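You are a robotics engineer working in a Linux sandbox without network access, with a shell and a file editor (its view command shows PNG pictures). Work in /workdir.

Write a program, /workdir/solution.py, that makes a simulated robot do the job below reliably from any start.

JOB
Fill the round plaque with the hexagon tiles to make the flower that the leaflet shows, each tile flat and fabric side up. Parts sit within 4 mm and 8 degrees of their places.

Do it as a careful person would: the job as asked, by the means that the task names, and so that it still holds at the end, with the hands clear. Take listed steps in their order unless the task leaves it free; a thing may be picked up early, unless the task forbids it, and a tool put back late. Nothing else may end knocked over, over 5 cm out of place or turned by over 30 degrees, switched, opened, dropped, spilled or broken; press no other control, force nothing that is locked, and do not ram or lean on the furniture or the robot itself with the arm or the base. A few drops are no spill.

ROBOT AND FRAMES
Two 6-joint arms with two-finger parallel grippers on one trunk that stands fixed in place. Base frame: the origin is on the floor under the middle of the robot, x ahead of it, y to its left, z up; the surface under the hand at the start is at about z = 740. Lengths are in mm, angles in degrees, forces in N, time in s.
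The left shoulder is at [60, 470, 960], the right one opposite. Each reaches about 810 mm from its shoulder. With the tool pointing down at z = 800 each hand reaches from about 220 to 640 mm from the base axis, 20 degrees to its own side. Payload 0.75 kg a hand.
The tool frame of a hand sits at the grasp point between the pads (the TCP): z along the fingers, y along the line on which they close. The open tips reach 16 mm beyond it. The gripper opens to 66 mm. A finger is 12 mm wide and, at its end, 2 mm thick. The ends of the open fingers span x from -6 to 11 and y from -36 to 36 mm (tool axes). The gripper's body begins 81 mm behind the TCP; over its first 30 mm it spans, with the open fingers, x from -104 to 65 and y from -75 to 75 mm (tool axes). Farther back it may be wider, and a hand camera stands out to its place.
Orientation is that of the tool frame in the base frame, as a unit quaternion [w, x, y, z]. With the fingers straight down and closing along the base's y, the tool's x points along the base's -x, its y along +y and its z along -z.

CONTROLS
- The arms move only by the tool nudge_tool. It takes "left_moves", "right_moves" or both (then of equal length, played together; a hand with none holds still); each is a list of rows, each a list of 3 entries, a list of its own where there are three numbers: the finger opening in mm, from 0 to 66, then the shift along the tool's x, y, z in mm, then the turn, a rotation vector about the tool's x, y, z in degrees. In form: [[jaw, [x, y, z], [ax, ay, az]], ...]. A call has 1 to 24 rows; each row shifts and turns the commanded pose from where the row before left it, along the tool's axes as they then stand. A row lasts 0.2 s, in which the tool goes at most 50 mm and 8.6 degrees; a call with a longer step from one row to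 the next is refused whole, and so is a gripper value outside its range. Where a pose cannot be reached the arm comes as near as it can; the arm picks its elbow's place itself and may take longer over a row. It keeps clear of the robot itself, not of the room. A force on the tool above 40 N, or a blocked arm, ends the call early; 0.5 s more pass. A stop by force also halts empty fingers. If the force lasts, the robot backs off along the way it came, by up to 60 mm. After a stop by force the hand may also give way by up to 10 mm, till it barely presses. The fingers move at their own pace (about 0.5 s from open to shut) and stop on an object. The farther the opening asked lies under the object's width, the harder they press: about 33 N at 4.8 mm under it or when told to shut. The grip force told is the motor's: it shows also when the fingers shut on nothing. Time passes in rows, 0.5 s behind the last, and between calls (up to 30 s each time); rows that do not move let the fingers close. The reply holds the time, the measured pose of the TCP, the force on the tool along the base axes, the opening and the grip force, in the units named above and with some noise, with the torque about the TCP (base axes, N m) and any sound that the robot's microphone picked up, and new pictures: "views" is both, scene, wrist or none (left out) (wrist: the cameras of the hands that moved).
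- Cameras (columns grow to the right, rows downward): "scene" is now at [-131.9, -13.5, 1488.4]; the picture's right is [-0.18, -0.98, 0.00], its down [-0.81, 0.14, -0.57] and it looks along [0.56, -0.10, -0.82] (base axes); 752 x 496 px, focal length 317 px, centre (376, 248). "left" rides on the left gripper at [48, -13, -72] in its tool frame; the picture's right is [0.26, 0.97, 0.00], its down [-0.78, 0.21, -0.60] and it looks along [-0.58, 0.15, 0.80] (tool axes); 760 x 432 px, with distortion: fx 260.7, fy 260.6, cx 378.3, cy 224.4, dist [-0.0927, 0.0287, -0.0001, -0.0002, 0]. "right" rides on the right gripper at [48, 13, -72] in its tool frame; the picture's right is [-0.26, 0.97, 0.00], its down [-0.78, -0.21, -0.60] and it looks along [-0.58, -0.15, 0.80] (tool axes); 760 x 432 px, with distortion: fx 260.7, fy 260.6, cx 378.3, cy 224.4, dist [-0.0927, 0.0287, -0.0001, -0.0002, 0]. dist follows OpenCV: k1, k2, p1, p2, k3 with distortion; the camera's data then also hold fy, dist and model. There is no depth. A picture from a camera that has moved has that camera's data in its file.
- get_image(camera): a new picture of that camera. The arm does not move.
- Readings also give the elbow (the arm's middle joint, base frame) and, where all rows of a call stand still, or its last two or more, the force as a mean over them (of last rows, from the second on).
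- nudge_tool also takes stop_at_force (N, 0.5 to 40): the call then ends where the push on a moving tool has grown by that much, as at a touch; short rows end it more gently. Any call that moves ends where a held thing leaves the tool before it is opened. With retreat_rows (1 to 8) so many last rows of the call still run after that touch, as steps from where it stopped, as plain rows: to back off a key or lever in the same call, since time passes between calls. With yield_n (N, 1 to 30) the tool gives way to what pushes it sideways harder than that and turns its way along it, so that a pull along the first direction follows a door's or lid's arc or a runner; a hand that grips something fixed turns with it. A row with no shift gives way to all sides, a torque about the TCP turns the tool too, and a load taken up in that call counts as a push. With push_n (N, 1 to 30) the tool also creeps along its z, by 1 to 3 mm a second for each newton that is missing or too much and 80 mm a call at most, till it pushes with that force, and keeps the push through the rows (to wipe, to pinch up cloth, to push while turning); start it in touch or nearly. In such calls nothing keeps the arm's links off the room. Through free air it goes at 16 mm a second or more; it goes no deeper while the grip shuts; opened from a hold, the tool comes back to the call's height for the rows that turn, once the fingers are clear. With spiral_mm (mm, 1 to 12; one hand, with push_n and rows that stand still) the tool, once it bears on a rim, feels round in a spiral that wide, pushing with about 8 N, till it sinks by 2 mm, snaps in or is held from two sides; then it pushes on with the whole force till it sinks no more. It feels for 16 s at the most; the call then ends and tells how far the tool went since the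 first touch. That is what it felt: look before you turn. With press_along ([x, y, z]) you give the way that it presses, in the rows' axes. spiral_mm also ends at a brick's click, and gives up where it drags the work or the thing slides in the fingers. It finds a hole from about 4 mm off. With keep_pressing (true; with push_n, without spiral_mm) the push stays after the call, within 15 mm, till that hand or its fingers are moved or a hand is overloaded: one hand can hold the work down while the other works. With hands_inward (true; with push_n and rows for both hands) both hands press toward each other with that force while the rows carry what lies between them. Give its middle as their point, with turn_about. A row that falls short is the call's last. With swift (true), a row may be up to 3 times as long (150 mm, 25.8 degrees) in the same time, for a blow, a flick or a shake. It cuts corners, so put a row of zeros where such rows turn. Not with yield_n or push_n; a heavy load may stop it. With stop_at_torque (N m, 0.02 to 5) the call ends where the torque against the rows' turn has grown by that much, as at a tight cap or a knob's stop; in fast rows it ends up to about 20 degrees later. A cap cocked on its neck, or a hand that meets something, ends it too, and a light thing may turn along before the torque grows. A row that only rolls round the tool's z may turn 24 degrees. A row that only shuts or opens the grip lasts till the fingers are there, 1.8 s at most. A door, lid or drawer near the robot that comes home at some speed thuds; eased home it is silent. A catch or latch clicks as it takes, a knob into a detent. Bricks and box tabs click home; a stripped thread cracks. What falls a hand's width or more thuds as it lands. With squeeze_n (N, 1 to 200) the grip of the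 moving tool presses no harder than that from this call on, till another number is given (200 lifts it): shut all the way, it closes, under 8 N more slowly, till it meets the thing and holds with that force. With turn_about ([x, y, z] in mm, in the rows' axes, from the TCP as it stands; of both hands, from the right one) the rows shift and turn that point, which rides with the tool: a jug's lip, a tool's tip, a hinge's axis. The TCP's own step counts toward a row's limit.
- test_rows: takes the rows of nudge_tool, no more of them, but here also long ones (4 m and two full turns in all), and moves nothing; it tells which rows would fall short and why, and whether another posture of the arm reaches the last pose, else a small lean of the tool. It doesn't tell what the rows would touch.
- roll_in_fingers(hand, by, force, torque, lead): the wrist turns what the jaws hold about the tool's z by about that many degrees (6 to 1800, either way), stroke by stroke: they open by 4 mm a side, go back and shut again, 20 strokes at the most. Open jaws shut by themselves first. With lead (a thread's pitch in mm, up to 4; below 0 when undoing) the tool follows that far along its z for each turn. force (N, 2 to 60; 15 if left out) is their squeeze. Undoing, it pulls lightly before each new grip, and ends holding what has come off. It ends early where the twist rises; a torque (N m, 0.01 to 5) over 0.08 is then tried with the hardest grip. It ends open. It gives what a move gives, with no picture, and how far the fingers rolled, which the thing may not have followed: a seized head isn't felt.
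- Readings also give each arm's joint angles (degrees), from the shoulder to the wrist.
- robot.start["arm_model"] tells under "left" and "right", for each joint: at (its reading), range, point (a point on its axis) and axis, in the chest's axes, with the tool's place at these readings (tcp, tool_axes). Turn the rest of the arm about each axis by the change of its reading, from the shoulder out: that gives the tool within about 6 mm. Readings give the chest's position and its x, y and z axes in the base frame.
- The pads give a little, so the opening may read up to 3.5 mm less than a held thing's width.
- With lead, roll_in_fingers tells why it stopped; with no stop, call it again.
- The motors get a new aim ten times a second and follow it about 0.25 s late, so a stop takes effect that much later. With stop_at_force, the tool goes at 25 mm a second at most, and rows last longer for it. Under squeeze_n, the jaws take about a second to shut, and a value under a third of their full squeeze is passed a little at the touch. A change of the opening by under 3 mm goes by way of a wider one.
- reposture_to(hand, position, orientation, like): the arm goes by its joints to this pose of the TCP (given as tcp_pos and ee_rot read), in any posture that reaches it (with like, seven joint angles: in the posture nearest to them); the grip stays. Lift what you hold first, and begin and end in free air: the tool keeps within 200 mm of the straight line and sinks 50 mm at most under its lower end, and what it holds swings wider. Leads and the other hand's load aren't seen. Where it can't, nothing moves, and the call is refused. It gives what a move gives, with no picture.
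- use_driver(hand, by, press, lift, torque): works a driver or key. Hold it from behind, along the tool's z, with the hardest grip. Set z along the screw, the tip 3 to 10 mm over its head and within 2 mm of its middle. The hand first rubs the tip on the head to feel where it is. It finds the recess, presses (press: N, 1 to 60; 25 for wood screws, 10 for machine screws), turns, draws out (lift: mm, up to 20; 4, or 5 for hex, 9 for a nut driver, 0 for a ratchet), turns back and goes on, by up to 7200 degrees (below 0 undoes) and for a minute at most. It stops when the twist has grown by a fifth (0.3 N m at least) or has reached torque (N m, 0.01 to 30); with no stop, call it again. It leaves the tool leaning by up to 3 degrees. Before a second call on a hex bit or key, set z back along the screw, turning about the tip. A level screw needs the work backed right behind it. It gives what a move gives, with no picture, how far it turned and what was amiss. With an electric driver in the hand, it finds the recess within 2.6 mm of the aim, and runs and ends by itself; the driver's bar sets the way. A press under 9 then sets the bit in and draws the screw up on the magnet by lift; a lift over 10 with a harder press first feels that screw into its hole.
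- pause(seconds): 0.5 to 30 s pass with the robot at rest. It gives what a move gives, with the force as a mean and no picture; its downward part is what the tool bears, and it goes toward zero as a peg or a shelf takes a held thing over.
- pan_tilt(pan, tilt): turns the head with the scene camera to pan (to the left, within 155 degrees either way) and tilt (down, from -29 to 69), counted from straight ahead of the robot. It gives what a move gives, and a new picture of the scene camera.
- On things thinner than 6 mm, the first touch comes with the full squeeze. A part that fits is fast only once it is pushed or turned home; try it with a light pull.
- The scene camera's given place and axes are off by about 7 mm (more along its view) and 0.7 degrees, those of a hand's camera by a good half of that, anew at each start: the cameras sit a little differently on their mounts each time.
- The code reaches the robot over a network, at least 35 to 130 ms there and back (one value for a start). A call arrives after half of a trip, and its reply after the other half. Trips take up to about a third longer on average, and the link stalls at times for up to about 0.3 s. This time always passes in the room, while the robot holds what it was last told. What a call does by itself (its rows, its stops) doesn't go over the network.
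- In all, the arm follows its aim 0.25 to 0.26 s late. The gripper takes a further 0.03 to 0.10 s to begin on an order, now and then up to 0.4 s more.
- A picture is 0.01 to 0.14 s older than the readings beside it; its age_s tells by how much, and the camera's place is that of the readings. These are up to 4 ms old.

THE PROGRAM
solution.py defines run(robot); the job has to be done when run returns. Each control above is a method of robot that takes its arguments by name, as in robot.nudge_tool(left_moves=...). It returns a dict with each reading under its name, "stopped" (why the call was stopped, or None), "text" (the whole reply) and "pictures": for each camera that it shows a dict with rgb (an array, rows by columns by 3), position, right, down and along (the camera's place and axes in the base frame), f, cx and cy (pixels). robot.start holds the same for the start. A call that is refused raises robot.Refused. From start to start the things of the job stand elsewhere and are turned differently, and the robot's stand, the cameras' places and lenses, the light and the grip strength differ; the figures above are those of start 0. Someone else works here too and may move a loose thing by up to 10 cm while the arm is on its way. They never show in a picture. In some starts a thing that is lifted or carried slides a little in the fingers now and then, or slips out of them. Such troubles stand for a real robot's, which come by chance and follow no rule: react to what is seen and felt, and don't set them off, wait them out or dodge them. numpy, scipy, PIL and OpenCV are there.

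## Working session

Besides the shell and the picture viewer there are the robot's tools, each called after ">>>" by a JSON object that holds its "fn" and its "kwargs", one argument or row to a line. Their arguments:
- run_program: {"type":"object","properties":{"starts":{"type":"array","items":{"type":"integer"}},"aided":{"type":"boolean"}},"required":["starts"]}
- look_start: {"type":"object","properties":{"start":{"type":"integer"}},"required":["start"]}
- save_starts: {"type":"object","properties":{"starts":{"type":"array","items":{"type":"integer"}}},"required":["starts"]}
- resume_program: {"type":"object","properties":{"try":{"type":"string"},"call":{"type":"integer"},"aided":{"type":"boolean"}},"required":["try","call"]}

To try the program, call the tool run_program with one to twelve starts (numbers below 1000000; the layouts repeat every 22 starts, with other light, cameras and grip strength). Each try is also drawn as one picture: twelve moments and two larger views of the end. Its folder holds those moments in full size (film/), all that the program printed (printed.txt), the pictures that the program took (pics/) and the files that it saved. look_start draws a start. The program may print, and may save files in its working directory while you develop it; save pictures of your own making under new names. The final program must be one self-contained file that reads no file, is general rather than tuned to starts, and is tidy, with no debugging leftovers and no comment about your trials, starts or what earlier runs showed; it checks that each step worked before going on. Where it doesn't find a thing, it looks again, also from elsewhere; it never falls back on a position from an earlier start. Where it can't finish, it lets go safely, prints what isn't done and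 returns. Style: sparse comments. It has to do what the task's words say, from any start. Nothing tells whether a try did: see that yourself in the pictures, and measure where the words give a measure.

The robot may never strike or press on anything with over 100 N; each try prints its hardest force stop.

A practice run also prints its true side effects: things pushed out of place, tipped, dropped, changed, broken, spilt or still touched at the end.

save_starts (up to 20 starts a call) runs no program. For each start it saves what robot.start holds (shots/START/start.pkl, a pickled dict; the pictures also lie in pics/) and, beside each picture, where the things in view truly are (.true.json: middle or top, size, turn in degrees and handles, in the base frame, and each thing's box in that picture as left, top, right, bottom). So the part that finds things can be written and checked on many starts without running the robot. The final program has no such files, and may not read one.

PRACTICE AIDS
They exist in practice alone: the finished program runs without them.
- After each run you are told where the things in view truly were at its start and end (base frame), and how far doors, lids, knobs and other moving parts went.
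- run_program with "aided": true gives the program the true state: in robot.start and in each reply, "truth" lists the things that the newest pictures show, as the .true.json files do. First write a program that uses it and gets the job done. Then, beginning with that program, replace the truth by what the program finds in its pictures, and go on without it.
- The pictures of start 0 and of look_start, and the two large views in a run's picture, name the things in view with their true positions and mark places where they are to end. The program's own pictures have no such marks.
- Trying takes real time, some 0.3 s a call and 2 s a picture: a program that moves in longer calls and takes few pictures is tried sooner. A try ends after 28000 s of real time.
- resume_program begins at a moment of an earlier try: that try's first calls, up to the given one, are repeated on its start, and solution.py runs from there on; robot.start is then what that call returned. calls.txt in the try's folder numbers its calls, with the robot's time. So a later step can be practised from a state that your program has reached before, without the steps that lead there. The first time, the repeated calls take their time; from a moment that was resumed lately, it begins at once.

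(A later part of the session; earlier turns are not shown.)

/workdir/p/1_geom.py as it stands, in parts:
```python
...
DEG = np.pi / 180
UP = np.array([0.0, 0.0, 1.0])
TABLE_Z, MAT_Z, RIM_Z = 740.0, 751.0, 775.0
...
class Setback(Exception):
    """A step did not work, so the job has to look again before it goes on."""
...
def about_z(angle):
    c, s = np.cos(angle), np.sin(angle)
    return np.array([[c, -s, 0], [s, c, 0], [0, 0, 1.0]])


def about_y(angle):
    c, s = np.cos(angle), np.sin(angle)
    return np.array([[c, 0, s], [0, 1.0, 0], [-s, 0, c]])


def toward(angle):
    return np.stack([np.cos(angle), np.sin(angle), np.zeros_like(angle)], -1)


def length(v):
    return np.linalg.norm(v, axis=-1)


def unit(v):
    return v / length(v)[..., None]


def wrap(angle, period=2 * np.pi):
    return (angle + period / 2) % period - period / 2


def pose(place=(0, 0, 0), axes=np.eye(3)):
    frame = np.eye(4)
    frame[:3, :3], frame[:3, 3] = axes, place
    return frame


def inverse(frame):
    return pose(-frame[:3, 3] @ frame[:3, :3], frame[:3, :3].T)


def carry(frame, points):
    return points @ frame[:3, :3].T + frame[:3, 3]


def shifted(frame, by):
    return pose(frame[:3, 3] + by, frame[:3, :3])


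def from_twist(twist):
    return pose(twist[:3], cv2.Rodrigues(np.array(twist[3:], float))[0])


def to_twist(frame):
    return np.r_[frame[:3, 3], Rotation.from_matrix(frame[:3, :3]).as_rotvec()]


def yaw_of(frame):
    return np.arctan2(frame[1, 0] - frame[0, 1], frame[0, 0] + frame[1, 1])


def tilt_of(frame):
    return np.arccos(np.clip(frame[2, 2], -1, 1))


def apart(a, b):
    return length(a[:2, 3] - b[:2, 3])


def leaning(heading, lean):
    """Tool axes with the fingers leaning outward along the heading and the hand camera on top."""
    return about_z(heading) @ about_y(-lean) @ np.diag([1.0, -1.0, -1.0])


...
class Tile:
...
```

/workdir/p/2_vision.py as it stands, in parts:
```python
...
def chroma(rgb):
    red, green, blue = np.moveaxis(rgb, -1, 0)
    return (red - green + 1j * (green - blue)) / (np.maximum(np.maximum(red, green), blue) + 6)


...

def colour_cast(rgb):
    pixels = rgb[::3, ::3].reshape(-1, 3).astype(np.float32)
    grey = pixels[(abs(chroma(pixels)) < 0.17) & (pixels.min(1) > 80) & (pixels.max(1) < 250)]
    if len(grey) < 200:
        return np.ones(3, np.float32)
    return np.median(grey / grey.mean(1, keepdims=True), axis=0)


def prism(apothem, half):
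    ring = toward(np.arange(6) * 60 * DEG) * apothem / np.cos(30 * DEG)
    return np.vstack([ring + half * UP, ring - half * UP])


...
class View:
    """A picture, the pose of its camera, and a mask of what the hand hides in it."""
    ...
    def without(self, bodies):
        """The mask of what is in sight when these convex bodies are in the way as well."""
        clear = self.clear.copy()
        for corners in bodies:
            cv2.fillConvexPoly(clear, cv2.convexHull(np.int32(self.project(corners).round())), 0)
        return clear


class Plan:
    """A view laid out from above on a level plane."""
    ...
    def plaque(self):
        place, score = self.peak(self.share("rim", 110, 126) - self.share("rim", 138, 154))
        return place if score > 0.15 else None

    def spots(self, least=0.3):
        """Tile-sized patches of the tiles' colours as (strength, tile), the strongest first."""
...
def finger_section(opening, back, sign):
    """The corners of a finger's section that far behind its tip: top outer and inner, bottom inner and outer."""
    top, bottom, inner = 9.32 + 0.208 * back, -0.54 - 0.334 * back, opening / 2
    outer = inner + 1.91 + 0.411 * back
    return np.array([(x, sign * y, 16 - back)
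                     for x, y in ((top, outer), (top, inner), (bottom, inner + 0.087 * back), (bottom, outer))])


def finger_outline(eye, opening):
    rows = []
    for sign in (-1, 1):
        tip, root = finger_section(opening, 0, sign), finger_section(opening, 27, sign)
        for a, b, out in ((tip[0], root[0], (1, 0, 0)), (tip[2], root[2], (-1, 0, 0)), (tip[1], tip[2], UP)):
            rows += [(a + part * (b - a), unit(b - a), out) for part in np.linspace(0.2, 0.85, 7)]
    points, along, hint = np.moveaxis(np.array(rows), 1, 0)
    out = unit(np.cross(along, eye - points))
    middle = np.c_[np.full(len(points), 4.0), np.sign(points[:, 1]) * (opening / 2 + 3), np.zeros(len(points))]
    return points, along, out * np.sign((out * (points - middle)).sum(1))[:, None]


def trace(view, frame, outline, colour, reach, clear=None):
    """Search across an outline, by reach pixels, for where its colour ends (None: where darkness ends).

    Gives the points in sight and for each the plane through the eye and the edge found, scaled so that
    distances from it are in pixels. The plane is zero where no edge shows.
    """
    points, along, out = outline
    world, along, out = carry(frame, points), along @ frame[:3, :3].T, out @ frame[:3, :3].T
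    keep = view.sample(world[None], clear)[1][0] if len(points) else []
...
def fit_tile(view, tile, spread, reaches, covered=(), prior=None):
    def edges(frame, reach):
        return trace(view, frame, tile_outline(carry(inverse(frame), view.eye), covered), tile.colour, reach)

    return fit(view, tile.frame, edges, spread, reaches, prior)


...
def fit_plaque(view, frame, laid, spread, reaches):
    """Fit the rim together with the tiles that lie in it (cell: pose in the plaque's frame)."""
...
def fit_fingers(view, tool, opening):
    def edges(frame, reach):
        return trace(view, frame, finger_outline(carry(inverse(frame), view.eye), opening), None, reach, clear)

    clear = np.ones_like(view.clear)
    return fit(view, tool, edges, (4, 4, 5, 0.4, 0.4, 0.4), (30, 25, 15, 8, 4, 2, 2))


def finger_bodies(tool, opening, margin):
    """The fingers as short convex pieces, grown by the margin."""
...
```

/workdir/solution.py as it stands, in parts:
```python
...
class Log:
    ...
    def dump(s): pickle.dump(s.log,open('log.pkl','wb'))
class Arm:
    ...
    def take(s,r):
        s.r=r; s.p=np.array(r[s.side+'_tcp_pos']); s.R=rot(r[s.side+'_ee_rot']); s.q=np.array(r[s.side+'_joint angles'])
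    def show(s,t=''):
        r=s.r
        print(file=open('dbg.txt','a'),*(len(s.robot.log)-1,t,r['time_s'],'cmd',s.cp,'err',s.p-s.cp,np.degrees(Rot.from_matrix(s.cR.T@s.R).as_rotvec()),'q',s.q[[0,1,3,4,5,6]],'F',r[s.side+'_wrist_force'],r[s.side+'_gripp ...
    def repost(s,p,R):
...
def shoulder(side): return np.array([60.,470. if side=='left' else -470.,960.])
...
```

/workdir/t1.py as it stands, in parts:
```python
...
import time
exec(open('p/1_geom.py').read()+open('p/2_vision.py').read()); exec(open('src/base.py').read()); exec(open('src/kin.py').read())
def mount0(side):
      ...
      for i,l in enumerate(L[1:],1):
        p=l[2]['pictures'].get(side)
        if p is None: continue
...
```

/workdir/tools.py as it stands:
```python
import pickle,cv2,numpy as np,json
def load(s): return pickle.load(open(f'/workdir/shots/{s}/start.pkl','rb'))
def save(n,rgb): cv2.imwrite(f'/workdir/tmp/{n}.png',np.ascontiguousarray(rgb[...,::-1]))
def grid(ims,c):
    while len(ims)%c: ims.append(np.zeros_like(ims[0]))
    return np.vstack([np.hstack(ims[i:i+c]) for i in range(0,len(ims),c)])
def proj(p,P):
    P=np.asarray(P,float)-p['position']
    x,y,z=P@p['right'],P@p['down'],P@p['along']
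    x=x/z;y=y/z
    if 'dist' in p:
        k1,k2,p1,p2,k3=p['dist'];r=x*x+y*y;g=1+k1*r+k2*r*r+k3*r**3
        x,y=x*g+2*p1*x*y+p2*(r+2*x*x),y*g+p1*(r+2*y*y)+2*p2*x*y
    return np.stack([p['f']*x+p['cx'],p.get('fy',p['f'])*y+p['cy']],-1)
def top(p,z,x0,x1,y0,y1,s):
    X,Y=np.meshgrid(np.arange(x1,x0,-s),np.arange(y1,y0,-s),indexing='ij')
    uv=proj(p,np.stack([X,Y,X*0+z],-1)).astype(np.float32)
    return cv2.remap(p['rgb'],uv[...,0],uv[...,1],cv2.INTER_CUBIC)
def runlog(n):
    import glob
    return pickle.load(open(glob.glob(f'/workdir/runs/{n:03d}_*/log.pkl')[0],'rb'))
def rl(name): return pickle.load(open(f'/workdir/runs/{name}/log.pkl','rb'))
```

View /workdir/tmp/a.png

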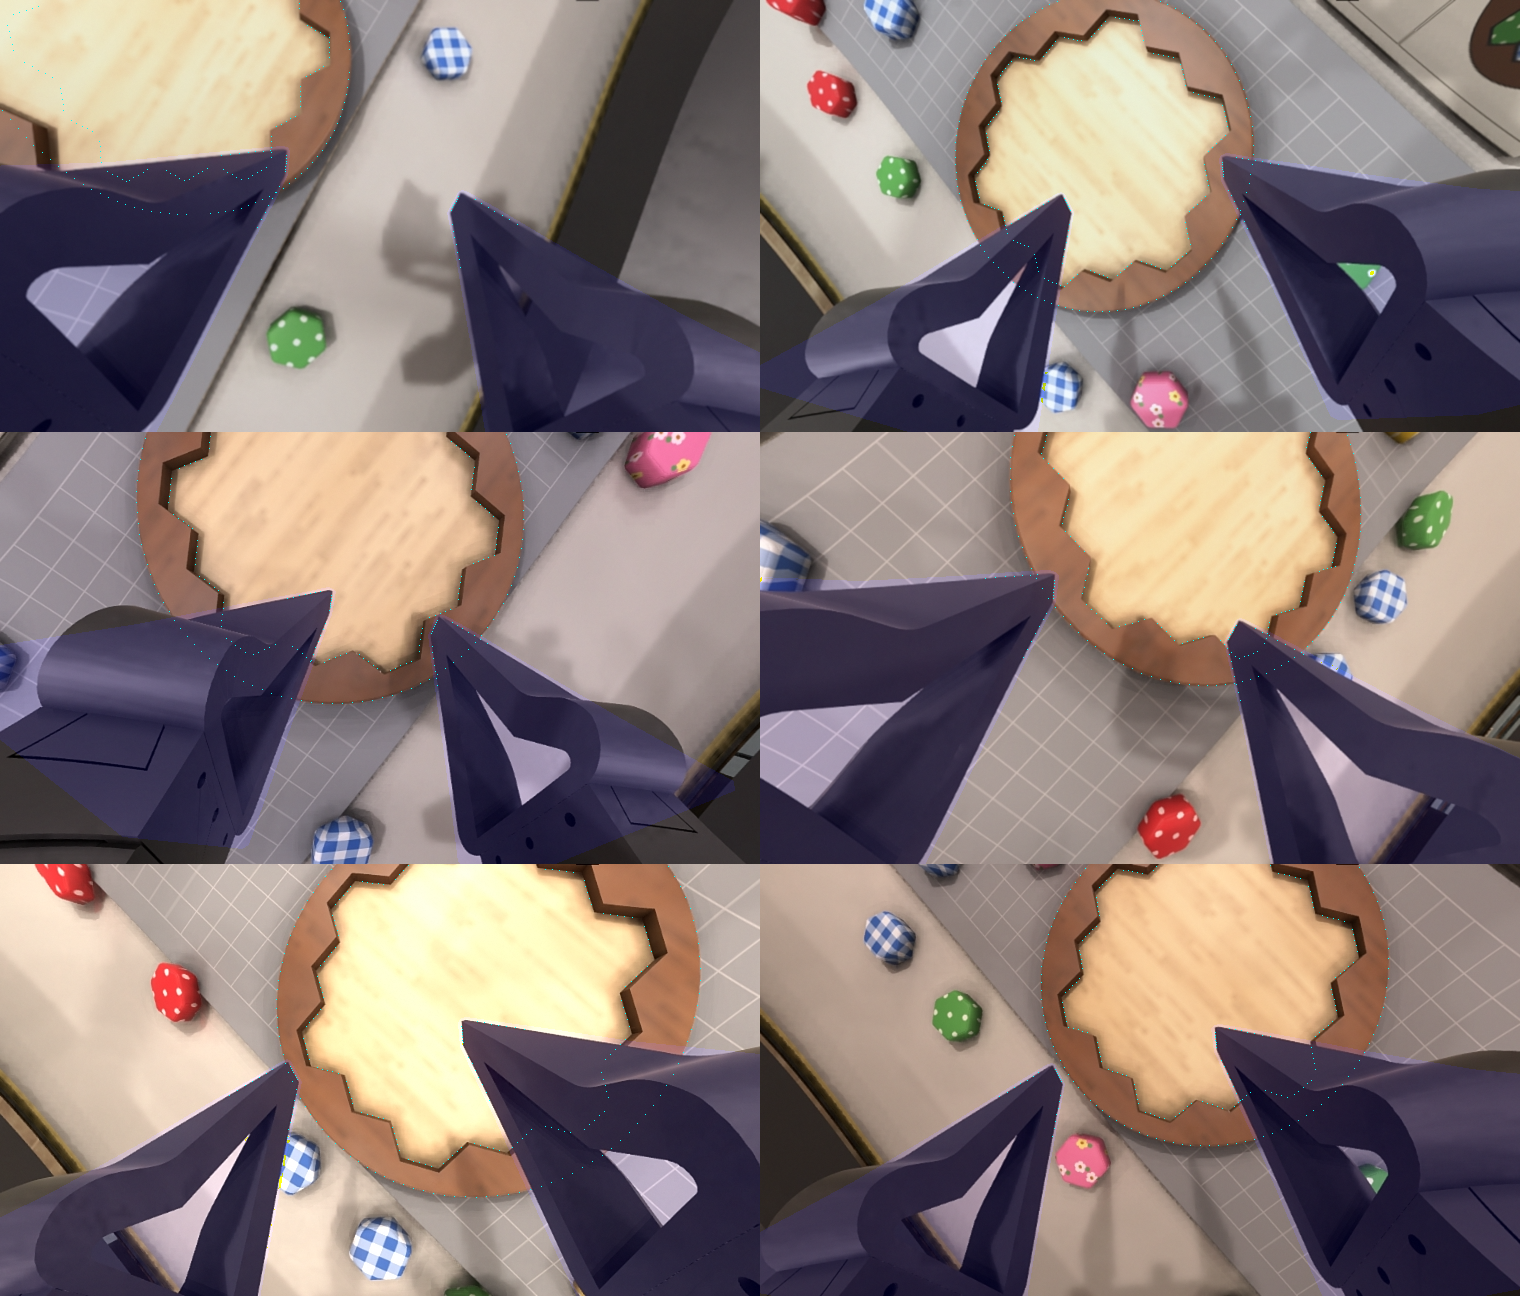

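```bash
cd /workdir; python3 - <<'E'
s=open('p/2_vision.py').read()
a=s.index('def colour_cast'); b=s.index('def prism')
s=s[:a]+'''def colour_cast(rgb, before=None):
    """The camera's gains, judged by the grey table and mat."""
    cast = np.ones(3, np.float32) if before is None else before
    pixels = rgb[::4, ::4].reshape(-1, 3).astype(np.float32)
    pale = abs(chroma(pixels / cast)) < (0.2 if before is None else 0.1)
    grey = pixels[pale & (pixels.min(1) > 80) & (pixels.max(1) < 250)]
    if len(grey) < 0.1 * len(pixels):
        return cast
    return np.median(grey / grey.mean(1, keepdims=True), axis=0)


'''+s[b:]
a=s.index('def finger_outline'); b=s.index('def trace')
s=s[:a]+'''def finger_outline(eye, opening):
    rows = []
    for sign in (-1, 1):
        tip, root = finger_section(opening, 0, sign), finger_section(opening, 27, sign)
        middle = (tip + root).mean(0) / 2
        for a, b in ((tip[0], root[0]), (tip[2], root[2]), (tip[1], tip[2])):
            rows += [(a + part * (b - a), unit(b - a), middle) for part in np.linspace(0.2, 0.85, 7)]
    points, along, middle = np.moveaxis(np.array(rows), 1, 0)
    out = unit(np.cross(along, eye - points))
    return points, along, out * np.sign((out * (points - middle)).sum(1))[:, None]


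'''+s[b:]
open('p/2_vision.py','w').write(s)
E
cat > p/3_arm.py <<'E'
# ---------------------------------------------------------------- the arms

UPPER_ARM, FOREARM, HAND = np.array([59.55, 0.0, 300.0]), 300.0, 199.75
OPEN = 66.0
FINGERTIP = np.array([-0.54, 0.0, 16.0])  # the corner that is lowest when the tool leans
TRAVEL_Z, SWING_RADIUS = 835.0, 620.0


class Arm:
    """One arm with its hand and camera. Poses are true ones: the readings' errors are taken out."""

    def __init__(self, robot, side):
        self.robot, self.side = robot, side
        self.inward = 1 if side == "right" else -1
        self.shoulder = np.array([60.0, -470.0 * self.inward, 960.0])
        self.signs = np.array([self.inward, 1, 1, self.inward, 1, self.inward])
        right = unit(np.array([-0.2557 * self.inward, 0.9667, 0]))
        down = unit(np.cross([-0.5767, -0.1527 * self.inward, 0.8025], right))
        self.mount = pose((48.4, 12.8 * self.inward, -72.4), np.c_[right, down, np.cross(right, down)])
        self.offsets = np.zeros(6)
        self.trim = np.zeros((3, 6))
        self.cast = None
        self.command = None
        self.parked = False
        self.jaw = OPEN
        self.read(robot.start)

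    def chain(self, joints):
        """The tool's pose at these joint angles, and how it moves with each of them."""
        upper = about_z(joints[0]) @ about_y(joints[1])
        fore = upper @ about_y(joints[2])
        hand = fore @ about_z(joints[3]) @ about_y(joints[4])
        elbow = self.shoulder + upper @ UPPER_ARM
        wrist = elbow + fore[:, 2] * FOREARM
        place = wrist + hand[:, 2] * HAND
        axes = np.array([UP, upper[:, 1], upper[:, 1], fore[:, 2], hand[:, 1], hand[:, 2]])
        levers = place - np.array([self.shoulder, self.shoulder, elbow, wrist, wrist, wrist])
        return pose(place, hand @ about_z(joints[5])), np.hstack([np.cross(axes, levers), axes]).T

    def forward(self, joints):
        return self.chain(joints)[0]

    def solve(self, tool, spare=0.0):
        """The joint readings that put the tool at this pose with so many degrees to spare, or None."""
        wrist = tool[:3, 3] - tool[:3, 2] * HAND - self.shoulder
        upper, kink = length(UPPER_ARM), np.arctan2(UPPER_ARM[0], UPPER_ARM[2])
        bend = np.arccos(np.clip((wrist @ wrist - upper ** 2 - FOREARM ** 2) / (2 * upper * FOREARM), -1, 1))
        swing = np.arctan2(wrist[1], wrist[0])
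        pitch = (np.arctan2(length(wrist[:2]), wrist[2]) - kink
                 - np.arctan2(FOREARM * np.sin(bend), upper + FOREARM * np.cos(bend)))
        hand = (about_z(swing) @ about_y(pitch + bend + kink)).T @ tool[:3, :3]
        joints = wrap(np.array([swing, pitch, bend + kink, np.arctan2(hand[1, 2], hand[0, 2]), tilt_of(hand),
                                np.arctan2(hand[2, 1], -hand[2, 0])]) - self.offsets)
        angles = joints * self.signs / DEG
        low, high = np.array([-90, -60, 13.5, -40, 4, -40]), np.array([110, 69, 170, 174, 120, 174])
        return joints if np.all((angles > low + spare) & (angles < high - spare)) else None

    def bearing(self, place):
        return np.arctan2(place[1] - self.shoulder[1], place[0] - self.shoulder[0])

    def reach(self, place):
        return length(place[..., :2] - self.shoulder[:2])

    def read(self, reply):
        """Take in a reply. The tool's reading is finer than the joints', so it refines them."""
        joints = np.array(reply[self.side + "_joint angles"])[[0, 1, 3, 4, 5, 6]] * self.signs * DEG
        tool, slopes = self.chain(joints)
        turn = Rotation.from_quat(np.roll(reply[self.side + "_ee_rot"], -1)) * Rotation.from_matrix(tool[:3, :3].T)
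        miss = np.r_[reply[self.side + "_tcp_pos"] - tool[:3, 3], turn.as_rotvec()]
        weighted = slopes.T / np.repeat([0.12, 0.1 * DEG], 3) ** 2
        self.joints = joints + np.linalg.solve(weighted @ slopes + np.eye(6) / (0.04 * DEG) ** 2, weighted @ miss)
        self.opening = reply[self.side + "_gripper_width"]
        if reply.get("stopped") or any("out of reach" in key for key in reply):
            self.command = None
            raise Setback(f"the {self.side} arm was stopped ({reply.get('stopped') or 'out of reach'})")

    @property
    def tool(self):
        return self.forward(self.joints + self.offsets)

    def look(self):
        reply = self.robot.get_image(camera=self.side)
        if self.side + "_tcp_pos" not in reply:
            self.read(self.robot.pause(seconds=0.5))
        else:
            self.read(reply)
        picture = reply["pictures"][self.side]
        self.cast = colour_cast(picture["rgb"], self.cast)
        view = View(picture, self.tool @ self.mount, self.cast)
        view.clear = view.without(finger_bodies(self.tool, self.opening, 0.7))
        return view

    def aim(self, joints, way):
        """The command that brings the joints here, moving that way, against their sag and friction."""
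        tool = self.forward(joints)
        out = self.reach(tool[:3, 3] - tool[:3, 2] * HAND)
        sag = np.array([0, 0.0025 * out, 0.5, 0, 0, 0])
        friction = np.array([0.17, 0.2 + 0.0014 * out, 0.42, 0.12, 0.22, 0.1])
        return joints + (way * friction - sag) * DEG + self.trim[way, range(6)]

    def repose(self, joints):
        command = self.forward(joints)
        quaternion = np.roll(Rotation.from_matrix(command[:3, :3]).as_quat(), 1)
        reply = self.robot.reposture_to(hand=self.side, position=command[:3, 3].tolist(), orientation=quaternion.tolist(),
                                        like=np.insert(joints * self.signs / DEG, 2, 0).tolist())
        self.command = command
        self.read(reply)

    def play(self, commands):
        if self.command is None:
            self.repose(self.aim(self.joints, np.zeros(6, int)))
        rows = []
        for command in commands:
            start, twist = self.command, to_twist(inverse(self.command) @ command)
            count = int(max(length(twist[:3]) / 49, length(twist[3:]) / (8.4 * DEG))) + 1
            for part in np.arange(1, count + 1) / count:
                after = start @ from_twist(twist * part)
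                step = to_twist(inverse(self.command) @ after)
                rows.append([float(self.jaw), step[:3].tolist(), (step[3:] / DEG).tolist()])
                self.command = after
        for first in range(0, len(rows), 24):
            self.read(self.robot.nudge_tool(**{self.side + "_moves": rows[first:first + 24]}))

    def between(self, start, end, part):
        """A pose on the way from start to end that swings about the shoulder."""
        bearings = [self.bearing(frame[:3, 3]) for frame in (start, end)]
        first, last = (inverse(pose(self.shoulder, about_z(b))) @ frame for b, frame in zip(bearings, (start, end)))
        bearing = bearings[0] + part * (bearings[1] - bearings[0])
        return pose(self.shoulder, about_z(bearing)) @ first @ from_twist(part * to_twist(inverse(first) @ last))

    def move(self, *stops, stride=30.0):
        """Go through these poses, by at most the stride in each row."""
        commands, tool, before = [], self.tool, self.joints
        for stop in stops:
            twist = to_twist(inverse(tool) @ stop)
            count = int(np.ceil(max(length(twist[:3]) / stride, length(twist[3:]) / (6.5 * DEG)) - 1e-6))
            for k in range(count):
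                joints = self.solve(self.between(tool, stop, (k + 1) / count), -0.5)
                if joints is None:
                    raise Setback(f"the {self.side} arm cannot reach")
                commands.append(self.forward(self.aim(joints, np.sign(joints - before).astype(int))))
                before = joints
            tool = stop
        self.parked = False
        self.play(commands + commands[-1:])

    def travel(self, goal):
        """Rise, swing round drawn in clear of the leaflet, and come to the goal."""
        def drawn_in(tool, height):
            place = tool[:3, 3]
            return shifted(tool, max(height - place[2], 0) * UP
                           - max(self.reach(place) - SWING_RADIUS, 0) * toward(self.bearing(place)))

        tool = self.tool
        raised = shifted(tool, max(TRAVEL_Z - 10 - tool[2, 3], 0) * UP)
        over = shifted(goal, max(TRAVEL_Z - 10 - goal[2, 3], 0) * UP)
        swing = [drawn_in(tool, TRAVEL_Z), drawn_in(goal, np.clip(tool[2, 3], TRAVEL_Z, 890))]
        self.move(raised, *(swing if apart(tool, goal) > 100 else ()), over, goal)

    def step(self, goal):
        """One short, exact move in free air. What it misses by teaches the joints' friction."""
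        joints = self.solve(goal, -0.5)
        if joints is None:
            raise Setback(f"the {self.side} arm cannot reach")
        way = (np.sign(joints - self.joints) * (abs(joints - self.joints) > 0.015 * DEG)).astype(int)
        self.repose(self.aim(joints, way))
        self.trim[way, range(6)] += 0.7 * abs(way) * np.clip(joints - self.joints, -0.2 * DEG, 0.2 * DEG)
        self.trim = np.clip(self.trim, -0.5 * DEG, 0.5 * DEG)

    def settle(self, goal, within):
        for _ in range(6):
            miss = carry(goal, FINGERTIP) - carry(self.tool, FINGERTIP)
            if length(miss * [1, 1, 0.5]) < within and length(to_twist(inverse(goal) @ self.tool)[3:]) < within * 2 * DEG:
                return
            self.step(goal)

    def set_jaw(self, jaw):
        self.jaw = jaw
        self.play([self.forward(self.aim(self.joints, np.zeros(6, int)))] * 3)

    def park(self):
        if self.parked:
            return
        bearing = -25 * DEG * self.inward
        goal = pose(self.shoulder + 400 * toward(bearing) + 30 * UP, leaning(bearing + 40 * DEG * self.inward, 35 * DEG))
        if self.command is None:
            self.repose(self.solve(goal))
        else:
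            self.move(shifted(self.tool, max(TRAVEL_Z - self.tool[2, 3], 0) * UP),
                      pose(self.shoulder + 450 * toward(self.bearing(self.tool[:3, 3])) - 20 * UP,
                           leaning(self.bearing(self.tool[:3, 3]) + 40 * DEG * self.inward, 35 * DEG)), goal, stride=40)
        self.parked = True


E
cat > p/dev.py <<'E'


import pickle as _pk, time as _tm
np.set_printoptions(precision=2,suppress=True,linewidth=220)
_LOG=[]
_DBG=open('dbg.txt','w')
def dbg(*a): print(len(_LOG)-1,*[round(float(x),2) if isinstance(x,(float,np.floating)) else x for x in a],file=_DBG,flush=True)
def tw(T): return to_twist(T)/[1,1,1,DEG,DEG,DEG]
class _Log:
    def __init__(s,robot):
        s.r=robot; s.start=robot.start; s.Refused=robot.Refused; s.add('start',{},robot.start)
    def add(s,n,k,r):
        _LOG.append((n,k,r if isinstance(r,str) else dict(r,pictures={c:dict(p,rgb=cv2.imencode('.png',p['rgb'],[cv2.IMWRITE_PNG_COMPRESSION,1])[1] if n=='start' else None) for c,p in r.get('pictures',{}).items()})))
    def __getattr__(s,n):
        def f(**k):
            try: r=getattr(s.r,n)(**k)
            except s.Refused as e:
                s.add(n,k,str(e)); dbg('REFUSED',n,e); raise
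            s.add(n,k,r); return r
        return f
def _wrap(name):
    old=getattr(Arm,name)
    def new(s,*a,**k):
        t=s.tool; old(s,*a,**k)
        g=a[-1] if name!='set_jaw' else t
        r=_LOG[-1][2]
        dbg('  ',s.side[0],name,r.get('time_s'),carry(g,FINGERTIP).round(1),'err',carry(s.tool,FINGERTIP)-carry(g,FINGERTIP),'dq',(s.joints-s.solve(g,-20))/DEG,r.get(s.side+'_wrist_force'),s.opening)
    setattr(Arm,name,new)
for _n in ('move','step','set_jaw'): _wrap(_n)
_run=run
def run(robot):
    try: _run(_Log(robot))
    finally: _pk.dump(_LOG,open('log.pkl','wb'))
E
cat > p/ex5.py <<'E'
def run(robot):
    L,R=arms=Arm(robot,'left'),Arm(robot,'right')
    for a in arms: a.park()
    c=np.array([542,-50,775.])
    def tip(place,h,lean=35): return pose(place,leaning(h,lean*DEG))@pose(-FINGERTIP)
    obs=[]
    for a in arms:
        b=a.bearing(c)
        for r,side,off,z in ((min(a.reach(c),660),0,25,870),(a.reach(c)-90,0,70,850),(a.reach(c)-100,0,20,850),(690,50,20,830)):
            a.travel(tip(np.r_[(a.shoulder+r*toward(b-a.inward*side/r))[:2],z],b+a.inward*off*DEG))
            v=a.look(); f=fit_fingers(v,a.tool,a.opening); a.mount=inverse(f.frame)@v.frame
            v=a.look(); g=fit_plaque(v,pose(Plan(v,RIM_Z,4).plaque()),{},(30,30,20,6,6,8),(25,15,8,4,2,2)); dbg(f.share,g.share,g.hits,tw(g.frame))
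            obs.append((a,a.joints,inverse(v.frame)@g.frame))
        if a is L: a.park()
    def miss(x):
        B=pose((*x[:2],RIM_Z),about_z(x[2]*DEG))
        return np.concatenate([tw(inverse(B)@a.forward(q+x[3:].reshape(2,6)[arms.index(a)]*DEG)@a.mount@S)/[.5,.5,.7,.2,.2,.15] for a,q,S in obs]+[x[3:]/np.tile([1,.6,.6,3,2,3],2)])
    o=least_squares(miss,np.r_[c[:2],np.zeros(13)]); dbg(o.x,o.fun)
    L.offsets,R.offsets=o.x[3:].reshape(2,6)*DEG
    a=R
    a.travel(tip([545,-290,830],50*DEG)); v=a.look()
    def locate(v,t):
        fs=[fit_tile(v,Tile(t.colour,pose(t.frame[:3,3],about_z(y*DEG))),(8,8,8,.3,.3,15),(14,8,4,2)) for y in (0,20,40)]
        return max(fs,key=lambda f:f.hits)
    for s,t in Plan(v,764).spots():
        f=locate(v,t); dbg(t.colour,s,t.frame[:3,3],tw(f.frame),f.hits,f.share)
        if t.colour=='yellow': T=Tile('yellow',f.frame)
    h=50*DEG+wrap(yaw_of(T.frame)-50*DEG,60*DEG)
    a.move(tip(T.frame[:3,3]+27*UP,h)); v=a.look(); f=fit_tile(v,T,(8,8,8,.3,.3,15),(8,4,2)); T.frame=f.frame; dbg(tw(f.frame),f.hits,f.share)
    h=50*DEG+wrap(yaw_of(T.frame)-50*DEG,60*DEG)
    g=tip(T.frame[:3,3]+1.5*UP,h); a.jaw=58
    a.move(shifted(g,3*UP),stride=10); a.settle(g,.5); v=a.look(); f=fit_tile(v,T,(8,8,8,.3,.3,15),(8,4,2)); T.frame=f.frame; dbg(tw(f.frame),f.hits,f.share)
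    held=inverse(a.tool)@f.frame; h0=held
    def inhand():
        v=a.look(); f=fit_tile(v,Tile('yellow',a.tool@held),(3,3,3,5,5,5),(8,4,2,2)); dbg('held',tw(inverse(h0)@inverse(a.tool)@f.frame),f.hits,f.share,a.opening); return v
    a.set_jaw(38); inhand()
    a.move(shifted(g,60*UP),stride=15); inhand()
    a.travel(tip([420,-40,900],80*DEG)); inhand()
    L.travel(tip([440,170,930],-60*DEG)); 
    L.move(tip([440,110,930],-70*DEG,85)); L.look(); L.move(tip([450,60,900],-75*DEG,100)); L.look()
    robot.get_image(camera='scene')
    a.move(tip([420,-50,970],80*DEG,100)); L.look(); inhand()
    a.move(tip([420,-40,900],80*DEG)); L.move(tip([440,170,930],-60*DEG)); L.park()
    a.travel(tip([545,-290,830],50*DEG)); inhand()
    rng=np.random.default_rng(0)
    for i in range(6):
        g=tip(np.r_[c[:2]+rng.uniform(-70,50,2),800],60*DEG)
        a.travel(shifted(g,20*UP)); a.settle(g,.25); inhand()
        for dz in (3,6,9,13): a.step(shifted(g,-dz*UP))
    g=tip(np.r_[c[:2],786],60*DEG)
    a.travel(shifted(g,20*UP)); a.settle(g,.25); inhand(); T.frame=a.tool@held; dbg(tw(T.frame))
    a.set_jaw(54); v=a.look(); T.frame[2,3]=776; f=fit_tile(v,T,(8,8,8,.3,.3,15),(8,4,2));dbg(tw(f.frame),f.hits,f.share)
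    a.park()
E
cat p/1_geom.py p/2_vision.py p/3_arm.py p/ex5.py p/dev.py > solution.py
cat > t2.py <<'E'
from tools import *
exec(open('p/1_geom.py').read()+open('p/2_vision.py').read()+open('p/3_arm.py').read())
np.set_printoptions(precision=1,suppress=True)
class R: start=load(0)
a=Arm(R,'right')
for lean in (35,40,44):
  for z in (751,762,786,830,880):
    print(lean,z,[(off,(lambda l:(l[0],l[-1]) if l else None)([r for r in range(200,760,2) if a.solve(pose([60+r,-470,z],leaning(off*DEG,lean*DEG))@pose(-FINGERTIP),1) is not None])) for off in (5,10,20,30,45,60,90)])
for r in (330,450,600,690): print(r,[(lambda q:None if q is None else q/DEG)(a.solve(pose([60+r,-470,760],leaning(off*DEG,35*DEG))@pose(-FINGERTIP),-20)) for off in (10,40,80)])
E
python3 t2.py
```

```text
35 751 [(5, (236, 708)), (10, (232, 706)), (20, (222, 700)), (30, (202, 690)), (45, (200, 666)), (60, (200, 638)), (90, (200, 572))]
35 762 [(5, (238, 712)), (10, (236, 710)), (20, (224, 704)), (30, (204, 692)), (45, (200, 670)), (60, (200, 642)), (90, (200, 576))]
35 786 [(5, (240, 718)), (10, (238, 716)), (20, (226, 708)), (30, (208, 698)), (45, (200, 676)), (60, (200, 646)), (90, (200, 582))]
35 830 [(5, (230, 722)), (10, (228, 720)), (20, (216, 714)), (30, (200, 702)), (45, (200, 680)), (60, (200, 652)), (90, (200, 586))]
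35 880 [(5, (200, 718)), (10, (200, 718)), (20, (200, 712)), (30, (200, 700)), (45, (200, 678)), (60, (200, 648)), (90, (200, 584))]
40 751 [(5, (246, 720)), (10, (244, 718)), (20, (228, 710)), (30, (204, 698)), (45, (200, 672)), (60, (200, 638)), (90, (200, 566))]
40 762 [(5, (250, 724)), (10, (246, 722)), (20, (232, 714)), (30, (210, 702)), (45, (200, 676)), (60, (200, 642)), (90, (200, 570))]
40 786 [(5, (254, 730)), (10, (252, 728)), (20, (238, 720)), (30, (214, 708)), (45, (200, 682)), (60, (200, 650)), (90, (200, 576))]
40 830 [(5, (250, 736)), (10, (246, 734)), (20, (232, 726)), (30, (208, 714)), (45, (200, 688)), (60, (200, 656)), (90, (200, 582))]
40 880 [(5, (218, 736)), (10, (214, 734)), (20, (200, 726)), (30, (200, 714)), (45, (200, 688)), (60, (200, 656)), (90, (200, 582))]
44 751 [(5, (254, 728)), (10, (248, 724)), (20, (232, 716)), (30, (202, 702)), (45, (200, 674)), (60, (200, 638)), (90, (200, 558))]
44 762 [(5, (258, 732)), (10, (254, 730)), (20, (238, 720)), (30, (210, 708)), (45, (200, 678)), (60, (200, 642)), (90, (200, 562))]
44 786 [(5, (264, 738)), (10, (260, 736)), (20, (244, 728)), (30, (218, 714)), (45, (200, 686)), (60, (200, 650)), (90, (200, 570))]
44 830 [(5, (264, 746)), (10, (260, 744)), (20, (244, 736)), (30, (216, 722)), (45, (200, 694)), (60, (200, 658)), (90, (200, 578))]
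44 880 [(5, (238, 748)), (10, (234, 746)), (20, (214, 738)), (30, (200, 724)), (45, (200, 696)), (60, (200, 660)), (90, (200, 580))]
330 [array([ -5.9,  16.9, 150.5, 156.4,  23.1,   8.8]), array([-18.6,  19.6, 142.6,  94. ,  29.4,  32.2]), array([-21.5,  26.8, 124.7,  48.9,  48.3,  38.8])]
450 [array([ -3.7,  26.6, 125.2, 127.5,   9.9,  40.7]), array([-12.6,  30.2, 117.1,  71.9,  28.6,  63.5]), array([-15.8,  39.6,  96.4,  43.1,  56.7,  55.7])]
600 [array([ -2.6,  44.3,  86.6,  26.2,  16.4, 144.4]), array([ -8.9,  49.4,  75.8,  43.7,  38.7, 100.1]), array([-11.9,  68.7,  36.1,  35.7,  79. ,  79.9])]
690 [array([ -2.2,  61.3,  51.2,  12.6,  33.8, 159.5]), array([ -7.6,  73.9,  25.4,  29.6,  59. , 121.8]), array([-10.3,  80.7,  11.2,  35. ,  88.6,  88.6])]
```

>>> {"fn": "run_program", "kwargs": {
  "starts": [0],
  "aided": true
}}

```text
start 0: the program ran to its end; ended at 183 s after 173 calls; force stops 0; side effects: none; picture: runs/007_start0/film.png
truly, at the start (base frame, mm): hexagon tile middle [531.0, 323.0, 760.0], turned -34.0 degrees; hexagon tile middle [725.0, -437.0, 760.0], turned -144.0 degrees; hexagon tile middle [699.0, 327.0, 760.0], turned -169.0 degrees; hexagon tile middle [762.0, -327.0, 749.0], turned -54.0 degrees; hexagon tile middle [705.0, -229.0, 760.0], turned 77.0 degrees; hexagon tile middle [480.0, -430.0, 760.0], turned 83.0 degrees; hexagon tile middle [689.0, 220.0, 760.0], turned 25.0 degrees; hexagon tile middle [448.0, 309.0, 760.0], turned -41.0 degrees; hexagon tile middle [604.0, 326.0, 760.0], turned 178.0 degrees; hexagon tile middle [372.0, -240.0, 749.0], turned -149.0 degrees; hexagon tile middle [613.0, -325.0, 760.0], turned -50.0 degrees; hexagon tile middle [351.0, 141.0, 749.0], turned 62.0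 degrees; hexagon tile middle [357.0, 49.0, 749.0], turned 137.0 degrees; hexagon tile middle [364.0, 338.0, 749.0], turned 65.0 degrees; hexagon tile middle [357.0, 224.0, 749.0], turned -142.0 degrees; hexagon tile middle [654.0, -497.0, 755.0], turned 2.0 degrees
truly, at the end (base frame, mm): hexagon tile middle [531.0, 323.0, 760.0], turned -34.0 degrees; hexagon tile middle [725.0, -437.0, 760.0], turned -144.0 degrees; hexagon tile middle [699.0, 327.0, 760.0], turned -169.0 degrees; hexagon tile middle [762.0, -327.0, 749.0], turned -54.0 degrees; hexagon tile middle [705.0, -229.0, 760.0], turned 77.0 degrees; hexagon tile middle [480.0, -430.0, 760.0], turned 83.0 degrees; hexagon tile middle [689.0, 220.0, 760.0], turned 25.0 degrees; hexagon tile middle [448.0, 309.0, 760.0], turned -41.0 degrees; hexagon tile middle [604.0, 326.0, 760.0], turned 178.0 degrees; hexagon tile middle [372.0, -240.0, 749.0], turned -149.0 degrees; hexagon tile middle [613.0, -325.0, 760.0], turned -50.0 degrees; hexagon tile middle [351.0, 141.0, 749.0], turned 62.0 degrees; hexagon tile middle [357.0, 49.0, 749.0], turned 137.0 degrees; hexagon tile middle [364.0, 338.0, 749.0], turned 65.0 degrees; hexagon tile middle [357.0, 224.0, 749.0], turned -142.0 degrees; hexagon tile middle [654.0, -497.0, 755.0], turned 2.0 degrees
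```

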